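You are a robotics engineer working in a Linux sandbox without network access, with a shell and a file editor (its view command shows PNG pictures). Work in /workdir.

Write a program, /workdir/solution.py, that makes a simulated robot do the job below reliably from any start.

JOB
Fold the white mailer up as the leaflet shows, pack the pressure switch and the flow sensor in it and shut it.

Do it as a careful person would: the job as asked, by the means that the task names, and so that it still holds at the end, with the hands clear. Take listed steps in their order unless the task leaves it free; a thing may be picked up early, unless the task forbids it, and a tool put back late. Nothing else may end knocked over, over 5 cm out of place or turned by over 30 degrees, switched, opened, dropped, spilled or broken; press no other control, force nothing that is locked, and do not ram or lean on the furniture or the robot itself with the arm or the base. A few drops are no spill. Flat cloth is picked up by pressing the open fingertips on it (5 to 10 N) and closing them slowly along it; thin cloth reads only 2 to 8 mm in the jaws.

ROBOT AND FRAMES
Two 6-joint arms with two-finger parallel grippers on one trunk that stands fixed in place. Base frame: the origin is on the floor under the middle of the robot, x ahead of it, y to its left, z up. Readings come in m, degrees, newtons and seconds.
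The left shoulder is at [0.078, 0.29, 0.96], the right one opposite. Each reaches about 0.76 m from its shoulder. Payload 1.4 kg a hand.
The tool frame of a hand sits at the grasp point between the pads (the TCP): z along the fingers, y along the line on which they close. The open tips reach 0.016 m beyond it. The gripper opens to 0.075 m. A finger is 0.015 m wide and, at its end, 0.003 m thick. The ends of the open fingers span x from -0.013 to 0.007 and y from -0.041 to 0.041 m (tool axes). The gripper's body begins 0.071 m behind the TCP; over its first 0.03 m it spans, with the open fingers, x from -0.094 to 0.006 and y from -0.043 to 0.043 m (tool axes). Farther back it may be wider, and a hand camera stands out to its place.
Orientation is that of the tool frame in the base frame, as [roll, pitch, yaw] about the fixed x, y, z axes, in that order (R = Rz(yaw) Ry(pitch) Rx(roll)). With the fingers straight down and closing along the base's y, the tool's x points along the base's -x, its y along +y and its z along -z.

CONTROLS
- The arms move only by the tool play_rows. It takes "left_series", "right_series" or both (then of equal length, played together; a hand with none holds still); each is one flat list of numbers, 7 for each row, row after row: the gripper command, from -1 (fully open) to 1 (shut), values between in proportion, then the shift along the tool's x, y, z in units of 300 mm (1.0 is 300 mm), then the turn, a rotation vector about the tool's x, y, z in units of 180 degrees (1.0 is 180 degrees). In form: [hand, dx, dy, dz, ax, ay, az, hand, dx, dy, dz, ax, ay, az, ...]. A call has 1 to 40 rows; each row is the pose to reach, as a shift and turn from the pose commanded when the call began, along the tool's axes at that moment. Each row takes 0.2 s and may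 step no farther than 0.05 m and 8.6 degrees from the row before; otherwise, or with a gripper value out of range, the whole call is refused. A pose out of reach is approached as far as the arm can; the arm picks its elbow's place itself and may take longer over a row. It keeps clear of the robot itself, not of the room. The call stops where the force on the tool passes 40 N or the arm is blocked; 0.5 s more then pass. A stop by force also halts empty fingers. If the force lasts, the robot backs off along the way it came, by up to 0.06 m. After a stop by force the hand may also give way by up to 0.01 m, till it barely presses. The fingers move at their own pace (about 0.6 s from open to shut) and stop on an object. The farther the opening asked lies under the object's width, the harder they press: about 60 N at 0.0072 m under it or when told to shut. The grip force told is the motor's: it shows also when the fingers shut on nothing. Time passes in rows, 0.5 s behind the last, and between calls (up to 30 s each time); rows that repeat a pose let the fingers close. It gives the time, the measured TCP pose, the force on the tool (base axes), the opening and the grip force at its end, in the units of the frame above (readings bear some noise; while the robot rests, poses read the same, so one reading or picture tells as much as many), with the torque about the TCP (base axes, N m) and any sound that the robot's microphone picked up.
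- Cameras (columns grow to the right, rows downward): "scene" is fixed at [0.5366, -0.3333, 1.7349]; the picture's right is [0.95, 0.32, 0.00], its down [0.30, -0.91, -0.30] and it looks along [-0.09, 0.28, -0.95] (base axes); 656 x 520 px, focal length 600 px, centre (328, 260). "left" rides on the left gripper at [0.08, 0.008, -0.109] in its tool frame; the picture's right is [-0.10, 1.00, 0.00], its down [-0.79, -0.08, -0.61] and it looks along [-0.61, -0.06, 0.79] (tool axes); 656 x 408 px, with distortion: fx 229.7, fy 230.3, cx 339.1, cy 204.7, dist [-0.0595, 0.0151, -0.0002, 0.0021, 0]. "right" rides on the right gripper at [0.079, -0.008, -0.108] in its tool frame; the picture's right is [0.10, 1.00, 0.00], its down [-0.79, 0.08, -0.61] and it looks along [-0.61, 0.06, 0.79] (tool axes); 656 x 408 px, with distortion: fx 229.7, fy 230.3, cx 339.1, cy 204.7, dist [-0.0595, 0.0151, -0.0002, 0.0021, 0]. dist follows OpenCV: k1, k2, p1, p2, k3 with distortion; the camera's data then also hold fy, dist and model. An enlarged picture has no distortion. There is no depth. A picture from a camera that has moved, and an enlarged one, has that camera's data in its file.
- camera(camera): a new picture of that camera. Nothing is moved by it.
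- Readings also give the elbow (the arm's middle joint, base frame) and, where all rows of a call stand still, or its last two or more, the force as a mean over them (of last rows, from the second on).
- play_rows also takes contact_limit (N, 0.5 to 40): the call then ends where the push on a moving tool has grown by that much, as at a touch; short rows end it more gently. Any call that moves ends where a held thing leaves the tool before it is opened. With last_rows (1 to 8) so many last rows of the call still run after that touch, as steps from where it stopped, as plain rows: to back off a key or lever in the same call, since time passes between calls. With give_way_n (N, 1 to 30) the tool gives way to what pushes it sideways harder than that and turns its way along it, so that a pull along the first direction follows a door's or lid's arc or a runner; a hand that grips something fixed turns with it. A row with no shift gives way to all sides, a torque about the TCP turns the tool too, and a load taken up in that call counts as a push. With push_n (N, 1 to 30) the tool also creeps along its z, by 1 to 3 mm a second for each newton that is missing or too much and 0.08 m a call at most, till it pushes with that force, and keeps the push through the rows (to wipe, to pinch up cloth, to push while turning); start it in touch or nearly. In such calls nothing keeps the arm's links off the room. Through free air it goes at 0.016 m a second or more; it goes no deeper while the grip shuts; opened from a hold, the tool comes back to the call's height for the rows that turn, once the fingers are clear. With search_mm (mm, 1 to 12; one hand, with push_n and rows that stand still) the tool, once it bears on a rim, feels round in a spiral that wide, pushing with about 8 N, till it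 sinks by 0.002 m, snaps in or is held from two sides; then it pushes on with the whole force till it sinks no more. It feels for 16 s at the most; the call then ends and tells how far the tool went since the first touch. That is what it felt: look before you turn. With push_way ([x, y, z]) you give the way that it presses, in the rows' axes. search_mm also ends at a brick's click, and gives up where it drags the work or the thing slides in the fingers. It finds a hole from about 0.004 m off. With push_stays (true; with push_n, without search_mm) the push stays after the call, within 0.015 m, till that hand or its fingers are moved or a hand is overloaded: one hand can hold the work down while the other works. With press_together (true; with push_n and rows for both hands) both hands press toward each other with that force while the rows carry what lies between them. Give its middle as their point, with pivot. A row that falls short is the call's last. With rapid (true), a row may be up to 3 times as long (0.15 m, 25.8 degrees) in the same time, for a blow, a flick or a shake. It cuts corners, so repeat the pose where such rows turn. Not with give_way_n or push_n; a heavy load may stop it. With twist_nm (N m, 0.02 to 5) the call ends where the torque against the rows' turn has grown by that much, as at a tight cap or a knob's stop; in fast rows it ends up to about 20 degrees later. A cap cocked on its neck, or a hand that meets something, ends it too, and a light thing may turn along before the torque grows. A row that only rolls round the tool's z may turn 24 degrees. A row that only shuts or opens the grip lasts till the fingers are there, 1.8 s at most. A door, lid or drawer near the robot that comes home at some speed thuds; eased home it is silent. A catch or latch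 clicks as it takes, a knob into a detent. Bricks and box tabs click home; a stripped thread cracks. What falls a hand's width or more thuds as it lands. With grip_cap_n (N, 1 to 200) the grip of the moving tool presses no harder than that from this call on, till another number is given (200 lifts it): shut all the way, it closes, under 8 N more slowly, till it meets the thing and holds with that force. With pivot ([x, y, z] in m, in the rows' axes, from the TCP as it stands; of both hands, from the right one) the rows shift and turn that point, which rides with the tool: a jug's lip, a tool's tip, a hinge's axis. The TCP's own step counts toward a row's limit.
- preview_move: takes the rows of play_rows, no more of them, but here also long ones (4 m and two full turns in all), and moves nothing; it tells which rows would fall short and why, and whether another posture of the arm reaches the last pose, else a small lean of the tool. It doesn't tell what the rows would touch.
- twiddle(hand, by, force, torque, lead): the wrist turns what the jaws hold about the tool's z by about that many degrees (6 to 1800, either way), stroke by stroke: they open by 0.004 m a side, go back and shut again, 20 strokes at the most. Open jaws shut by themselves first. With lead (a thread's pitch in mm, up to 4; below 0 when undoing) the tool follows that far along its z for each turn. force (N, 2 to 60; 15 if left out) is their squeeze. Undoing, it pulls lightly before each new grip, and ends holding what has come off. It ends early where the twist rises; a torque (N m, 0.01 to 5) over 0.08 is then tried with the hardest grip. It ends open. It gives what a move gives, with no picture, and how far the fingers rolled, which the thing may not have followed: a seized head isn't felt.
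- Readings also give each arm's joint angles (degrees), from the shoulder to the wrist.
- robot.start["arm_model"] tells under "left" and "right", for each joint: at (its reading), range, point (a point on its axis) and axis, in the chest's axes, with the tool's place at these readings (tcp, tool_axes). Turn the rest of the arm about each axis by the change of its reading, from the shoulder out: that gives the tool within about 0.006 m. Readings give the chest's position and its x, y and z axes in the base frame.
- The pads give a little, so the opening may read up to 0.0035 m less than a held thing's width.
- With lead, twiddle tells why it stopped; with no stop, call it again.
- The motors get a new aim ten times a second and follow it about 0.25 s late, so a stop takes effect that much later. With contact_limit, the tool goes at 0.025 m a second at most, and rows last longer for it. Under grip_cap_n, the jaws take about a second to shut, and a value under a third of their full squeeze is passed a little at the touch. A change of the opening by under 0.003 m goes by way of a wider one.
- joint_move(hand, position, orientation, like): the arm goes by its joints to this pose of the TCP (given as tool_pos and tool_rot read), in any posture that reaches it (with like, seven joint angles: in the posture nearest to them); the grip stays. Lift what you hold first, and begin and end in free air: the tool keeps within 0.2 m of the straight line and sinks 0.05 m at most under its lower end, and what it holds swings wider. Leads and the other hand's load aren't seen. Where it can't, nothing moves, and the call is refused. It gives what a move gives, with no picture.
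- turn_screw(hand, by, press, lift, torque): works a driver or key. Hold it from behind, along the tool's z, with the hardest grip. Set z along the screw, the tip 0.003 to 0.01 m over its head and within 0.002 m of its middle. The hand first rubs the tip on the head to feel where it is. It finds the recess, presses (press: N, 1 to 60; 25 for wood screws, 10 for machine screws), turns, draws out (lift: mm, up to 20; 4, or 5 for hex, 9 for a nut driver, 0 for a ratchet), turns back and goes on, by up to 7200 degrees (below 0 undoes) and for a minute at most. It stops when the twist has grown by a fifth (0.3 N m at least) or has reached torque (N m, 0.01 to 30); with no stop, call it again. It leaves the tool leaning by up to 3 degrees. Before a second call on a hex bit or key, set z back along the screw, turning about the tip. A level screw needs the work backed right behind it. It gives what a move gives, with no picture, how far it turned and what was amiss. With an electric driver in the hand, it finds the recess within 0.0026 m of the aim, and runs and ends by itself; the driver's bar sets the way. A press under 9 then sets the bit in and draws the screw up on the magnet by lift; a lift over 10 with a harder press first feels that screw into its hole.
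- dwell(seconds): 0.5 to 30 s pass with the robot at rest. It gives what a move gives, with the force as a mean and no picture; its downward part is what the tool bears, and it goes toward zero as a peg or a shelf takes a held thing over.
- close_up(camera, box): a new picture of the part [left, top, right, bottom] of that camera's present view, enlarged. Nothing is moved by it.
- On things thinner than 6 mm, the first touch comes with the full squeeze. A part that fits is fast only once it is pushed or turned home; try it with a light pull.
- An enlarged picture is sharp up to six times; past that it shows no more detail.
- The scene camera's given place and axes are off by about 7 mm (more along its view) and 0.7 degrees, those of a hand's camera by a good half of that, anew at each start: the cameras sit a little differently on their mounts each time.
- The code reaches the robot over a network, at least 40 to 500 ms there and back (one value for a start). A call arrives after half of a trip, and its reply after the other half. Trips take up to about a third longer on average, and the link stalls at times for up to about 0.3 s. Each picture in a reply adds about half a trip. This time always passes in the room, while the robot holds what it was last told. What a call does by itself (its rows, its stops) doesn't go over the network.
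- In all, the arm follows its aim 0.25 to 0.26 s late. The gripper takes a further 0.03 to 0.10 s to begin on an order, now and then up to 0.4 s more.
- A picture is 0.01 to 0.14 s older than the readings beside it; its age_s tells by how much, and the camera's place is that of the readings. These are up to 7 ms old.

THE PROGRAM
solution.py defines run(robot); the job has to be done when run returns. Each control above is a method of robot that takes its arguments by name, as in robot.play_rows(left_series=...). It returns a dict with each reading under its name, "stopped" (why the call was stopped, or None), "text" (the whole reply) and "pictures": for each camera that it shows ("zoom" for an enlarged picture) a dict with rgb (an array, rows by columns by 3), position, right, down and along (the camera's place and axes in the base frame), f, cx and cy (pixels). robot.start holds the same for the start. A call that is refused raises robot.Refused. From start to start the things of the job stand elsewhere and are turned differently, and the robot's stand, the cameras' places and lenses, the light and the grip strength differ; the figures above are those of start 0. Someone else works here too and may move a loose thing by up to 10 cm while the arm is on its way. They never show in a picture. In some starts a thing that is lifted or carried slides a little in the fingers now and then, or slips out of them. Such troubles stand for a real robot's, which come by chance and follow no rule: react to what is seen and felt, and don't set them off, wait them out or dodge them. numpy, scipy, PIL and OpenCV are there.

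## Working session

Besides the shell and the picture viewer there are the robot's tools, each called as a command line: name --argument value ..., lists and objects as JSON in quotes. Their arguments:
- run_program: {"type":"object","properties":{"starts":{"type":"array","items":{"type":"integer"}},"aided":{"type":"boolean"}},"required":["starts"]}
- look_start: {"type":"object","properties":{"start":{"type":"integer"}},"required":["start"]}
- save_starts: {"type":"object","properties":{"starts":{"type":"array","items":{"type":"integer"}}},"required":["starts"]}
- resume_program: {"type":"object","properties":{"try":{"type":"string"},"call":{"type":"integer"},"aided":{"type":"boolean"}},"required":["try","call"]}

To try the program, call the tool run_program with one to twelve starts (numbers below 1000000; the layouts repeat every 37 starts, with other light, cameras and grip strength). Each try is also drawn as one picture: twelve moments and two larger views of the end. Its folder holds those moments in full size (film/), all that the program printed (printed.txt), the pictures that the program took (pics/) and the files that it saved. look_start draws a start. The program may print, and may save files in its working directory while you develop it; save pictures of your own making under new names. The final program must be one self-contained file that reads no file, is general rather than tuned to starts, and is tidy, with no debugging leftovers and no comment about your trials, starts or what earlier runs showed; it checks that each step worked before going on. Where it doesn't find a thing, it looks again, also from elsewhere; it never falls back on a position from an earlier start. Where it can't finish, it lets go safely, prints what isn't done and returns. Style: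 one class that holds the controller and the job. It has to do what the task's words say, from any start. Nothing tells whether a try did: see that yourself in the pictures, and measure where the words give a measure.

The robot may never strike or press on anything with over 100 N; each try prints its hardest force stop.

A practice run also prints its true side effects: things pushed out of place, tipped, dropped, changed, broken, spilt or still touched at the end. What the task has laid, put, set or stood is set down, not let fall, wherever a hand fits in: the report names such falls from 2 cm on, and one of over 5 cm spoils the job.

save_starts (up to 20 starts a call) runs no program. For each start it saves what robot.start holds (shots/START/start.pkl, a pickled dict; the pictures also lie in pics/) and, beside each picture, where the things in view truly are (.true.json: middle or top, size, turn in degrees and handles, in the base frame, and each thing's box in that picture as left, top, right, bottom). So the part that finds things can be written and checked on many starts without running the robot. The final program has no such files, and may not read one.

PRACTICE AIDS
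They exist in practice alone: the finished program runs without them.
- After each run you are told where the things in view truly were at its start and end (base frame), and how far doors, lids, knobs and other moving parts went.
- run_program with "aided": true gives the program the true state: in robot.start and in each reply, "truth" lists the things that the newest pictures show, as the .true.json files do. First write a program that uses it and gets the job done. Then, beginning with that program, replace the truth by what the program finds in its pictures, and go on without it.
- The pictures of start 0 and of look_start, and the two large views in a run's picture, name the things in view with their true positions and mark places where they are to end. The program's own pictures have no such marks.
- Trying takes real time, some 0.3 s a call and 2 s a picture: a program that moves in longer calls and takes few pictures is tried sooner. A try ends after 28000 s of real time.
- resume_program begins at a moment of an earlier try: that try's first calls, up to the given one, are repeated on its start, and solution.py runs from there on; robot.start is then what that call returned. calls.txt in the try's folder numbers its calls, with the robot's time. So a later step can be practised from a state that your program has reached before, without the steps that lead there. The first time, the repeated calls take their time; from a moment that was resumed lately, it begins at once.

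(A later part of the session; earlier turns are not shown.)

```bash
cd /workdir && cat src/g_job.py
```

```text
    # ------------------------------------------------------------ getting the mailer in hand and in place

    def approach(self, act, **doubts):
        """Travels to an act's first move and looks from there, till the mailer is found where it was thought to be."""
        for _ in range(3):
            self.travel(placed(self.frame, act[0]))
            if self.look(act[0].side, **doubts) < 14:
                return
            require(self.fits_here(act) > -0.4, "the mailer has been moved")
        raise Snag("the mailer does not stay in its place")

    def slide(self, goal):
        """Slides the flat blank by one stroke toward a goal."""
        detours = self.place + self.chance.random((400, 1)) * (goal - self.place) + self.chance.normal(size=(400, 3)) * (45, 45, 15)
        corners, lack = route(self.place, goal, lambda places: self.mailer_room(frames_at(places), self.shape), 25, np.array([6, 6, 2]), detours)
        way = next((corner for corner in corners[1:] if norm((corner - self.place) * (1, 1, 3)) > 20), goal) - self.place
        way /= max(1, abs(way[2]) / 55, norm(way[:2]) / 220)
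        spots = [spot for spot in SPOTS if spot[1] < 50 or self.shape.get("back", 0) < 12]
        pairs = [pair for pair in itertools.permutations(spots, 2) if 150 < norm(pair[0] - pair[1]) < 260]
        for end in self.place + np.outer((1, 0.5, 0.25), way):
            act = min((sliding(self.place, end, pair) for pair in pairs), key=lambda act: self.leeway(act, end[None])[2][0])
            if self.leeway(act, end[None])[1][0] > 0.3:
                break
        else:
            raise Snag("there is no room to slide the blank")
        self.gather(act[1])
        if self.look(*HANDS) < 14:
            self.perform(act, end, feel=True)
            self.look(*HANDS, doubt=14)

    def slide_for(self, act):
        """Slides the flat blank till there is room for an act."""
        for attempt in range(9):
            goal, leeway = self.station(act)
            if self.fits_here(act) > min(leeway - 0.15, 1) - 0.1 * attempt:
                return
            self.slide(goal)
        raise Snag("the blank could not be slid to where there is room")

    def take(self, side, hold):
        """Pinches the card, and then lets the other hand go."""
        if not self.holders:
            self.park(-side)
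        self.approach(taking(hold(side, self.shape)))
        self.holders.add(side)
        self.perform(taking(hold(side, self.shape)))
        require(0.8 < self.opening(side) < 11, "the jaws missed the card")
        self.leave(-side)

    def leave(self, side):
        if side in self.holders:
            self.holders.remove(side)
            self.perform(leaving(self.hold(side)))

    def take_any(self):
        leeways = {(side, hold): self.fits_here(taking(hold(side, self.shape))) for side, hold in self.holds()}
        require(max(leeways.values(), default=-1) > -0.6, "the mailer lies where no hand can take it")
        self.take(*max(leeways, key=leeways.get))

    def carry_for(self, act, **terms):
        """The holding hand takes the mailer to where there is most room for an act."""
        (side,) = self.holders
        goal, leeway = self.station(carrying(self.hold(side)) + taking(self.hold(side)) + act, **terms)
        require(leeway > -0.4, "there is no room to work")
        self.park(-side)
        self.perform(carrying(self.hold(side)), goal)
        require(self.opening(side) > 0.8, "the mailer has slipped out of the jaws")

    def bring(self, act):
        if self.fits_here([{}, self.hold(*self.holders)] + act) < 1.2:
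            self.carry_for(act)

    def get_hold(self, side, hold):
        """Gets the mailer into a hand; if it is out of that hand's reach, the other one brings it."""
        def act(side, hold):
            return taking(hold(side, self.shape))

        if side in self.holders and apart(self.hold(side).hand, hold(side, self.shape).hand)[0] < 25:
            return
        if not self.holders and self.fits_here(act(side, hold)) < 0.3:
            self.take_any()
        if -side in self.holders:
            self.bring(act(side, hold) + leaving(self.hold(-side)))
        elif self.fits_here(act(side, hold)) < 0.3:
            self.bring(act(side, hold))
        self.leave(side)
        self.take(side, hold)

    def holds(self):
        """The holds that the mailer offers as it is."""
        def offered(side):
            return {lid_hold: self.angle("back") > 30 and self.angle(("wing", side)) < 20,
                    front_hold: self.angle("front") > 55 and self.angle("lid") < 15,
                    wall_hold: self.angle(("inner", side)) > 80}

        return [(side, hold) for side in HANDS for hold, there in offered(side).items() if there]

    # ------------------------------------------------------------ the job

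    def get_under_front(self):
        """Pries the front wall off the bench and gets a finger of the right hand under it."""
        self.slide_for(FIRST_FOLDS)
        self.gather((PRY_DOWN[0], UNDER_FRONT[0]))
        self.approach(FIRST_FOLDS[1:])
        self.travel(placed(self.frame, UNDER_FRONT[0]))
        self.perform(PRY_DOWN + UNDER_FRONT[:2], feel=True)
        self.perform(PRY_UP, grip=14)
        lifted = self.opening(LEFT) > 52 or self.angle("front") > 7
        if lifted:
            self.perform(UNDER_FRONT[2:], grip=14)
        self.perform(PRY_OFF)
        require(lifted, "the finger slipped off the front wall's edge")

    def fold_front(self):
        """On the way, the back wall gets its first crease: it is pinned down while the floor is raised."""
        if self.angle("front") > 62 and self.angle("back") > 22:
            return
        self.get_under_front()
        if self.angle("back") > 22:
            self.begin(PIN_FLOOR, feel=True)
        else:
            self.begin(PIN_BACK + RAISE_FLOOR, feel=True)
            self.perform(PIN_BACK[-3:0:-1] + LAY_FLOOR, feel=True)
        self.look(RIGHT, unsure=["back"])
        require(self.angle("back") > 22, "the back wall did not come up")
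        self.perform(RAISE_FRONT + OFF_FRONT + PIN_FLOOR[-3::-1])
        self.look(*HANDS, unsure=["front"])
        require(self.angle("front") > 58, "the front wall does not stand")

    def fold_back(self):
        self.get_hold(LEFT, ear_hold)
        self.park(RIGHT)
        act = raising_back(self.shape["back"])
        self.perform(act, self.station(act + leaving(act[-2]) + taking(lid_hold(LEFT, act[-1])))[0])
        self.leave(LEFT)
        self.look(LEFT, doubt=12, unsure=["back"])
        require(self.shape["back"] > 55, "the back wall does not stand")

    def steady(self, side, act, back):
        """Holds the mailer by its lid where there is room for the other hand's act."""
        self.get_hold(side, lid_hold)
        self.bring(standing_back(side, back) + act)
        self.perform(standing_back(side, back))
        self.approach(act)

    def fold_ears(self, side):
        back_ear, front_ear = ("back ear", side), ("front ear", side)
        self.steady(-side, folding_back_ear(side, {"back": 80}) + folding_front_ear(side, self.shape), 80)
        self.perform(folding_back_ear(side, self.shape))
        self.look(side, doubt=8, unsure=[back_ear])
        self.perform(folding_front_ear(side, self.shape))
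        self.look(side, unsure=[back_ear, front_ear])
        require(self.angle(back_ear) > 50 and self.angle(front_ear) > 70, "an ear does not stay in")

    def crease_side(self, side):
        self.steady(-side, creasing_side(side, steadying(-side, 80)), 80)
        self.perform(creasing_side(side, self.hold(-side)))
        self.look(side, unsure=[("outer", side)])
        require(self.shape["outer", side] > 30, "the side wall did not come up")

    def square_up(self, side):
        """Gets both ears of a side into that hand's jaws, with the front and back walls upright."""
        def turning():
            return taking(slant_front_hold(-side, self.shape)) + squaring_front(-side, self.shape["front"])

        self.steady(-side, gathering_ears(side) + pinching_ears(side, self.pinch_at) + [backed(steadying(-side, 87), 75, 32)] + turning(), 84)
        self.perform(gathering_ears(side))
        self.look(side)
        self.perform(pinching_ears(side, self.pinch_at))
        self.check_pinch(1.55 < self.opening(side) < 5, 3, "the jaws missed the ears")
        self.holders.add(side)
        self.perform([self.hold(side)] * 2, grip=4)
        self.leave(-side)
        self.approach(turning(), unsure=["front"])
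        self.perform(turning())
        self.perform(easing_walls(self.hold(side)), grip=5)
        self.perform([self.hold(side)] * 3)
        self.perform(leaving(slant_front_hold(-side, self.shape)))
        self.look(-side, unsure=["front", "back"])
        self.check_pinch(self.angle("back") > 82, 3, "the back wall does not stay upright")
        self.check_pinch(self.angle("front") > 82, -3, "the front wall does not stay upright")

    def check_pinch(self, condition, remedy, trouble):
        """If an ear is not held, the next pinch is shifted toward it."""
        if not condition:
            self.pinch_at = np.clip(self.pinch_at + remedy, 0, 12)
            raise Snag(trouble)

    def lock_side(self, side):
        self.bring(standing_side(side) + rolling(side) + clamping(side))
        self.perform([led(self.hold(-side), press=8)])
        self.approach(standing_side(side))
        clicks = self.clicks
        self.perform(standing_side(side) + rolling(side))
        for press, grip in itertools.product((21, 25, 28), (200, 12, 7.5, 4)):
            if self.clicks == clicks:
                self.perform(clamping(side) * (grip == 200) + locking(side, press), grip=grip)
        self.perform(locking(side, 0), grip=12)
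        self.perform(off_side(side) + [{("outer", side): 90, ("top", side): 80, ("inner", side): 100}])
        require(self.clicks > clicks, "the tab did not click home")

    def first_side(self):
        self.square_up(LEFT)
        self.lock_side(RIGHT)

    def second_side(self):
        self.get_hold(RIGHT, wall_hold)
        self.lock_side(LEFT)

    def spot(self, item, camera, reach):
        """Seeks an item with a camera, within reach of where it was last seen; notes where it is and tells whether it was found."""
        near = self.things.get(item, self.things[TRAY]).frame[:3, 3] * (1, 1, 0)
        roughly = find_block(self.shot(camera).view, item, near, reach)
        for guess in ([roughly.frame[:3, 3] * (1, 1, 0)] if roughly else []) + [near]:
            foot = 4.0 if block_room(self.things[TRAY], guess) < 5 else 0.0
            block = find_block(self.shot(camera, guess + CORNERS * (75, 75, 25)).view, item, guess, 70, foot)
            if block:
                self.things[item] = block
                return True
        return False

    def seek(self, item):
        """Finds an item with the scene camera or else, from a few places, with the hands' cameras."""
        if self.spot(item, SCENE, 500) or self.spot(item, RIGHT, 100):
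            return
        for side in HANDS:
            self.leave(side)
        self.park_both()
        if self.spot(item, SCENE, 500):
            return
        last = self.things.get(item, self.things[TRAY]).frame[:3, 3]
        for side, target in itertools.product((RIGHT, LEFT), (last, (last + self.frame[:3, 3]) / 2, self.frame[:3, 3])):
            with contextlib.suppress(Snag):
                self.travel(self.vantage(side, target))
            found = self.spot(item, side, 500) or self.spot(item, SCENE, 500)
            self.park(side)
            if found:
                return
        raise Snag(f"the {item} was not found")

    def grasp_for(self, item, mind_mailer=True):
        leeway = self.hand_leeway(self.things[item].frame @ GRASPS.hand, 55, item, mind_mailer)
        best = np.argmin(GRASPS.awkward + 30 * np.maximum(0.7 - leeway, 0) ** 2)
        require(leeway[best] > 0, f"the {item} cannot be grasped where it lies")
        return Grasp(*(column[best] for column in GRASPS))

    def clear_way(self, items):
        """Puts the mailer where it can be packed and is out of the way of the hand that fetches the items."""
        fetching = [picking(self.things[item].frame @ self.grasp_for(item, False).hand, JAWS)[:3] for item in items]
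        balls = hull(RIGHT, solve(RIGHT, np.array([move.hand for act in fetching for move in act])), JAWS)
        arm, radii = cKDTree(balls.reshape(-1, 3)), np.r_[np.tile(np.maximum(BALL_RADII, 25), len(balls)), 0]

        def room(places):
            distance, nearest = arm.query(carry(frames_at(places), outline_points(self.shape, 45)), distance_upper_bound=110)
            return (distance - radii[nearest]).min(1)

        act = [{}] + [beat for u in BAYS for beat in stowing(u)]
        if room(self.place[None])[0] < (45 if self.holders else 20) or self.fits_here(act) < 0.6:
            if not self.holders:
                self.take_any()
            self.carry_for(act, places=STATIONS[::3][room(STATIONS[::3]) > 55], together=False)
        for side in HANDS:
            self.leave(side)
        self.park(LEFT)

    def pick(self, item):
        """Makes sure from close by that an item is still in its place, and lifts it."""
        block, grasp = self.things[item], self.grasp_for(item)
        self.travel(picking(block.frame @ grasp.hand, JAWS)[0])
        require(self.spot(item, RIGHT, 130), f"the {item} is gone from its place")
        along, across, _ = carry(inv(block.frame), self.things[item].frame[:3, 3])
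        require(np.hypot(along, across) < 22, f"the {item} has been moved")
        self.last_pick = picking(block.frame @ pose((0.2 * along, 0.8 * across, 0)) @ grasp.hand, grasp.opening)
        self.go(self.last_pick)
        require(self.laden(RIGHT), f"the jaws missed the {item}")
        del self.things[item]
        return grasp

    def note_if_packed(self, item):
        """An item that was just seen counts as packed if it lies in the mailer, clear of the lid's flaps and of the other bay."""
        block = self.things[item]
        u, v, _ = carry(inv(self.frame) @ block.frame, CORNERS * block.size).T
        if np.abs(u).max() < 60 and -44 < v.min() and v.max() < 54 and (self.packed or min(u.max(), -u.min()) < 8):
            self.packed[item] = u.mean()
            del self.things[item]

    def pack_next(self):
        """Packs the nearer of the items that are not in the mailer yet."""
        count, items = len(self.packed), [item for item in ITEMS if item not in self.packed]
        self.park(LEFT)
        for item in items:
            self.seek(item)
            self.note_if_packed(item)
        if len(self.packed) > count or not items:
            return
        self.clear_way(items)
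        item = min(items, key=lambda item: norm(self.things[item].frame[:2, 3] - (SHOULDER_X, -SHOULDER_Y)))
        bay = next((np.clip(u - 54 * np.sign(u), -36, 36) for u in self.packed.values()), BAYS[0])
        act = stowing(bay, self.pick(item), self.opening(RIGHT))
        self.approach(act)
        require(self.laden(RIGHT), f"the {item} has slipped out of the jaws")
        self.perform(act[:2])
        self.perform(act[2:], grip=7)
        self.things[item] = Block(self.frame @ lying(bay, 0, 90), BLOCKS[item], 0)
        self.seek(item)
        self.note_if_packed(item)
        require(item in self.packed, f"the {item} does not lie well in the mailer")

    def fold_tuck(self):
        self.get_hold(LEFT, lid_hold)
        self.bring(swinging_tuck(self.shape))
        self.approach(swinging_tuck(self.shape))
        self.perform(swinging_tuck(self.shape))
        self.look(RIGHT, unsure=["tuck"])
        require(self.angle("tuck") > 35, "the tuck did not fold over")

    def fold_wing(self, side, then):
        """Folds a wing flat on the lid and keeps hold of both."""
        def act():
            holds = [self.hold(holder) for holder in self.holders]
            return swinging_wing(side, self.shape, holds) * (self.angle(("wing", side)) < 38) + flattening_wing(side, self.shape, holds)

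        if not self.holders and self.fits_here(act()) < 0.3:
            self.take_any()
            self.carry_for(act(), together=False)
            self.leave(*self.holders)
            self.park_both()
        if self.holders:
            self.bring(act() + then)
        self.approach(act())
        self.perform(act())
        self.holders.add(side)
        require(3.5 < self.opening(side) < 10, "the wing did not fold over")

    def fold_wings(self):
        """Ends with the lid half down, its right wing inside the box and its left wing in the left hand."""
        if self.angle(("wing", RIGHT)) < 75:
            self.get_hold(LEFT, lid_hold)
        self.fold_wing(RIGHT, [backed(self.hold(side), 75, 32) for side in self.holders])
        self.leave(LEFT)
        self.fold_wing(LEFT, tilting_lid(self.shape) + off_wing(RIGHT, {**self.shape, "lid": 44}))
        self.perform(tilting_lid(self.shape))
        self.holders.remove(RIGHT)
        self.perform(off_wing(RIGHT, self.shape))

    def shut_lid(self):
        def acts():
            hold, lowered = self.hold(LEFT), {**self.shape, "lid": 68}
            return folding_tuck(hold, self.shape), lowering_lid(hold, self.shape), shutting(led(hold, refold("lid", self.shape, lid=68)), lowered)

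        self.fold_wings()
        self.bring(sum(acts(), []))
        self.approach(sum(acts(), []))
        for act in acts():
            self.perform(act)
        self.holders.remove(LEFT)
        self.inspect(["lid"])
        require(self.angle("lid") > 85, "the lid does not stay shut")

    def steps(self):
        """Each step's words, its method, and the creases that may stand anyhow if it is broken off."""
        walls = ["front", "back"]
        steps = [("find the mailer", self.survey, None),
                 ("make room", lambda: self.slide_for(FIRST_FOLDS), []),
                 ("fold the front wall up", self.fold_front, walls),
                 ("fold the back wall up", self.fold_back, walls)]
        for side in (RIGHT, LEFT):
            ears = [("front ear", side), ("back ear", side)]
            steps += [(f"fold the {HANDS[side]} ears in", partial(self.fold_ears, side), walls + ears),
                      (f"raise the {HANDS[side]} wall", partial(self.crease_side, side), walls + ears + [("outer", side)])]
        return steps + [("roll and lock the right wall", self.first_side, walls),
                        ("roll and lock the left wall", self.second_side, []),
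                        ("pack the first item", self.pack_next, []),
                        ("pack the second item", self.pack_next, []),
                        ("fold the tuck over", self.fold_tuck, ["tuck"]),
                        ("fold the wings in and shut the lid", self.shut_lid, ["lid", "tuck", ("wing", LEFT), ("wing", RIGHT)])]

    def let_go(self):
        """Puts a held item back where it was taken, and draws both hands out of the mailer."""
        if self.laden(RIGHT) and self.last_pick:
            self.go([Move(RIGHT, pose(max(0, 90 - self.hand(RIGHT)[2, 3]) * Z) @ self.hand(RIGHT))])
            self.travel(self.last_pick[-1])
            self.go(self.last_pick[-1:1:-2] + self.last_pick[2:3] * 2 + self.last_pick[1::-1])
        card = cKDTree(card_points(self.shape))
        for side in sorted(HANDS, key=self.holders.__contains__):
            if card.query(self.hand(side)[:3, 3])[0] < 45:
                move = Move(side, self.hand(side), min(self.opening(side) + 18, JAWS) * (self.opening(side) > 0.8))
                for away in (backed(move, 70, move.opening), led(move, pose(60 * Z))):
                    with contextlib.suppress(Snag):
                        self.go([move, move, away])
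                        break
        self.holders.clear()

    def inspect(self, unsure):
        """Looks at the mailer afresh with all three cameras, the hands well clear of it."""
        self.park_both()
        views = []
        for side in HANDS:
            with contextlib.suppress(Snag):
                self.travel(self.vantage(side, carry(self.frame, (0, 20, 40))))
                views.append(self.shot(side).view)
            self.park(side)
        self.make_out(views + [self.shot(SCENE, card_points(self.shape)).view], 20, unsure)

    def do_job(self):
        steps = self.steps()
        for number, (words, step, creases) in enumerate(steps):
            for attempt in range(5):
                try:
                    if attempt and creases is not None:
                        self.let_go()
                        self.inspect(creases)
                    step()
                    break
                except Snag as snag:
                    print(f"Trying to {words}: {snag}.")
            else:
                with contextlib.suppress(Snag):
                    self.let_go()
                    self.park_both()
                print("Not done: " + "; ".join(step[0] for step in steps[number:]) + ".")
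                return
        print("The mailer is folded, packed and shut.")


def run(robot):
    MailerPacker(robot).do_job()
```

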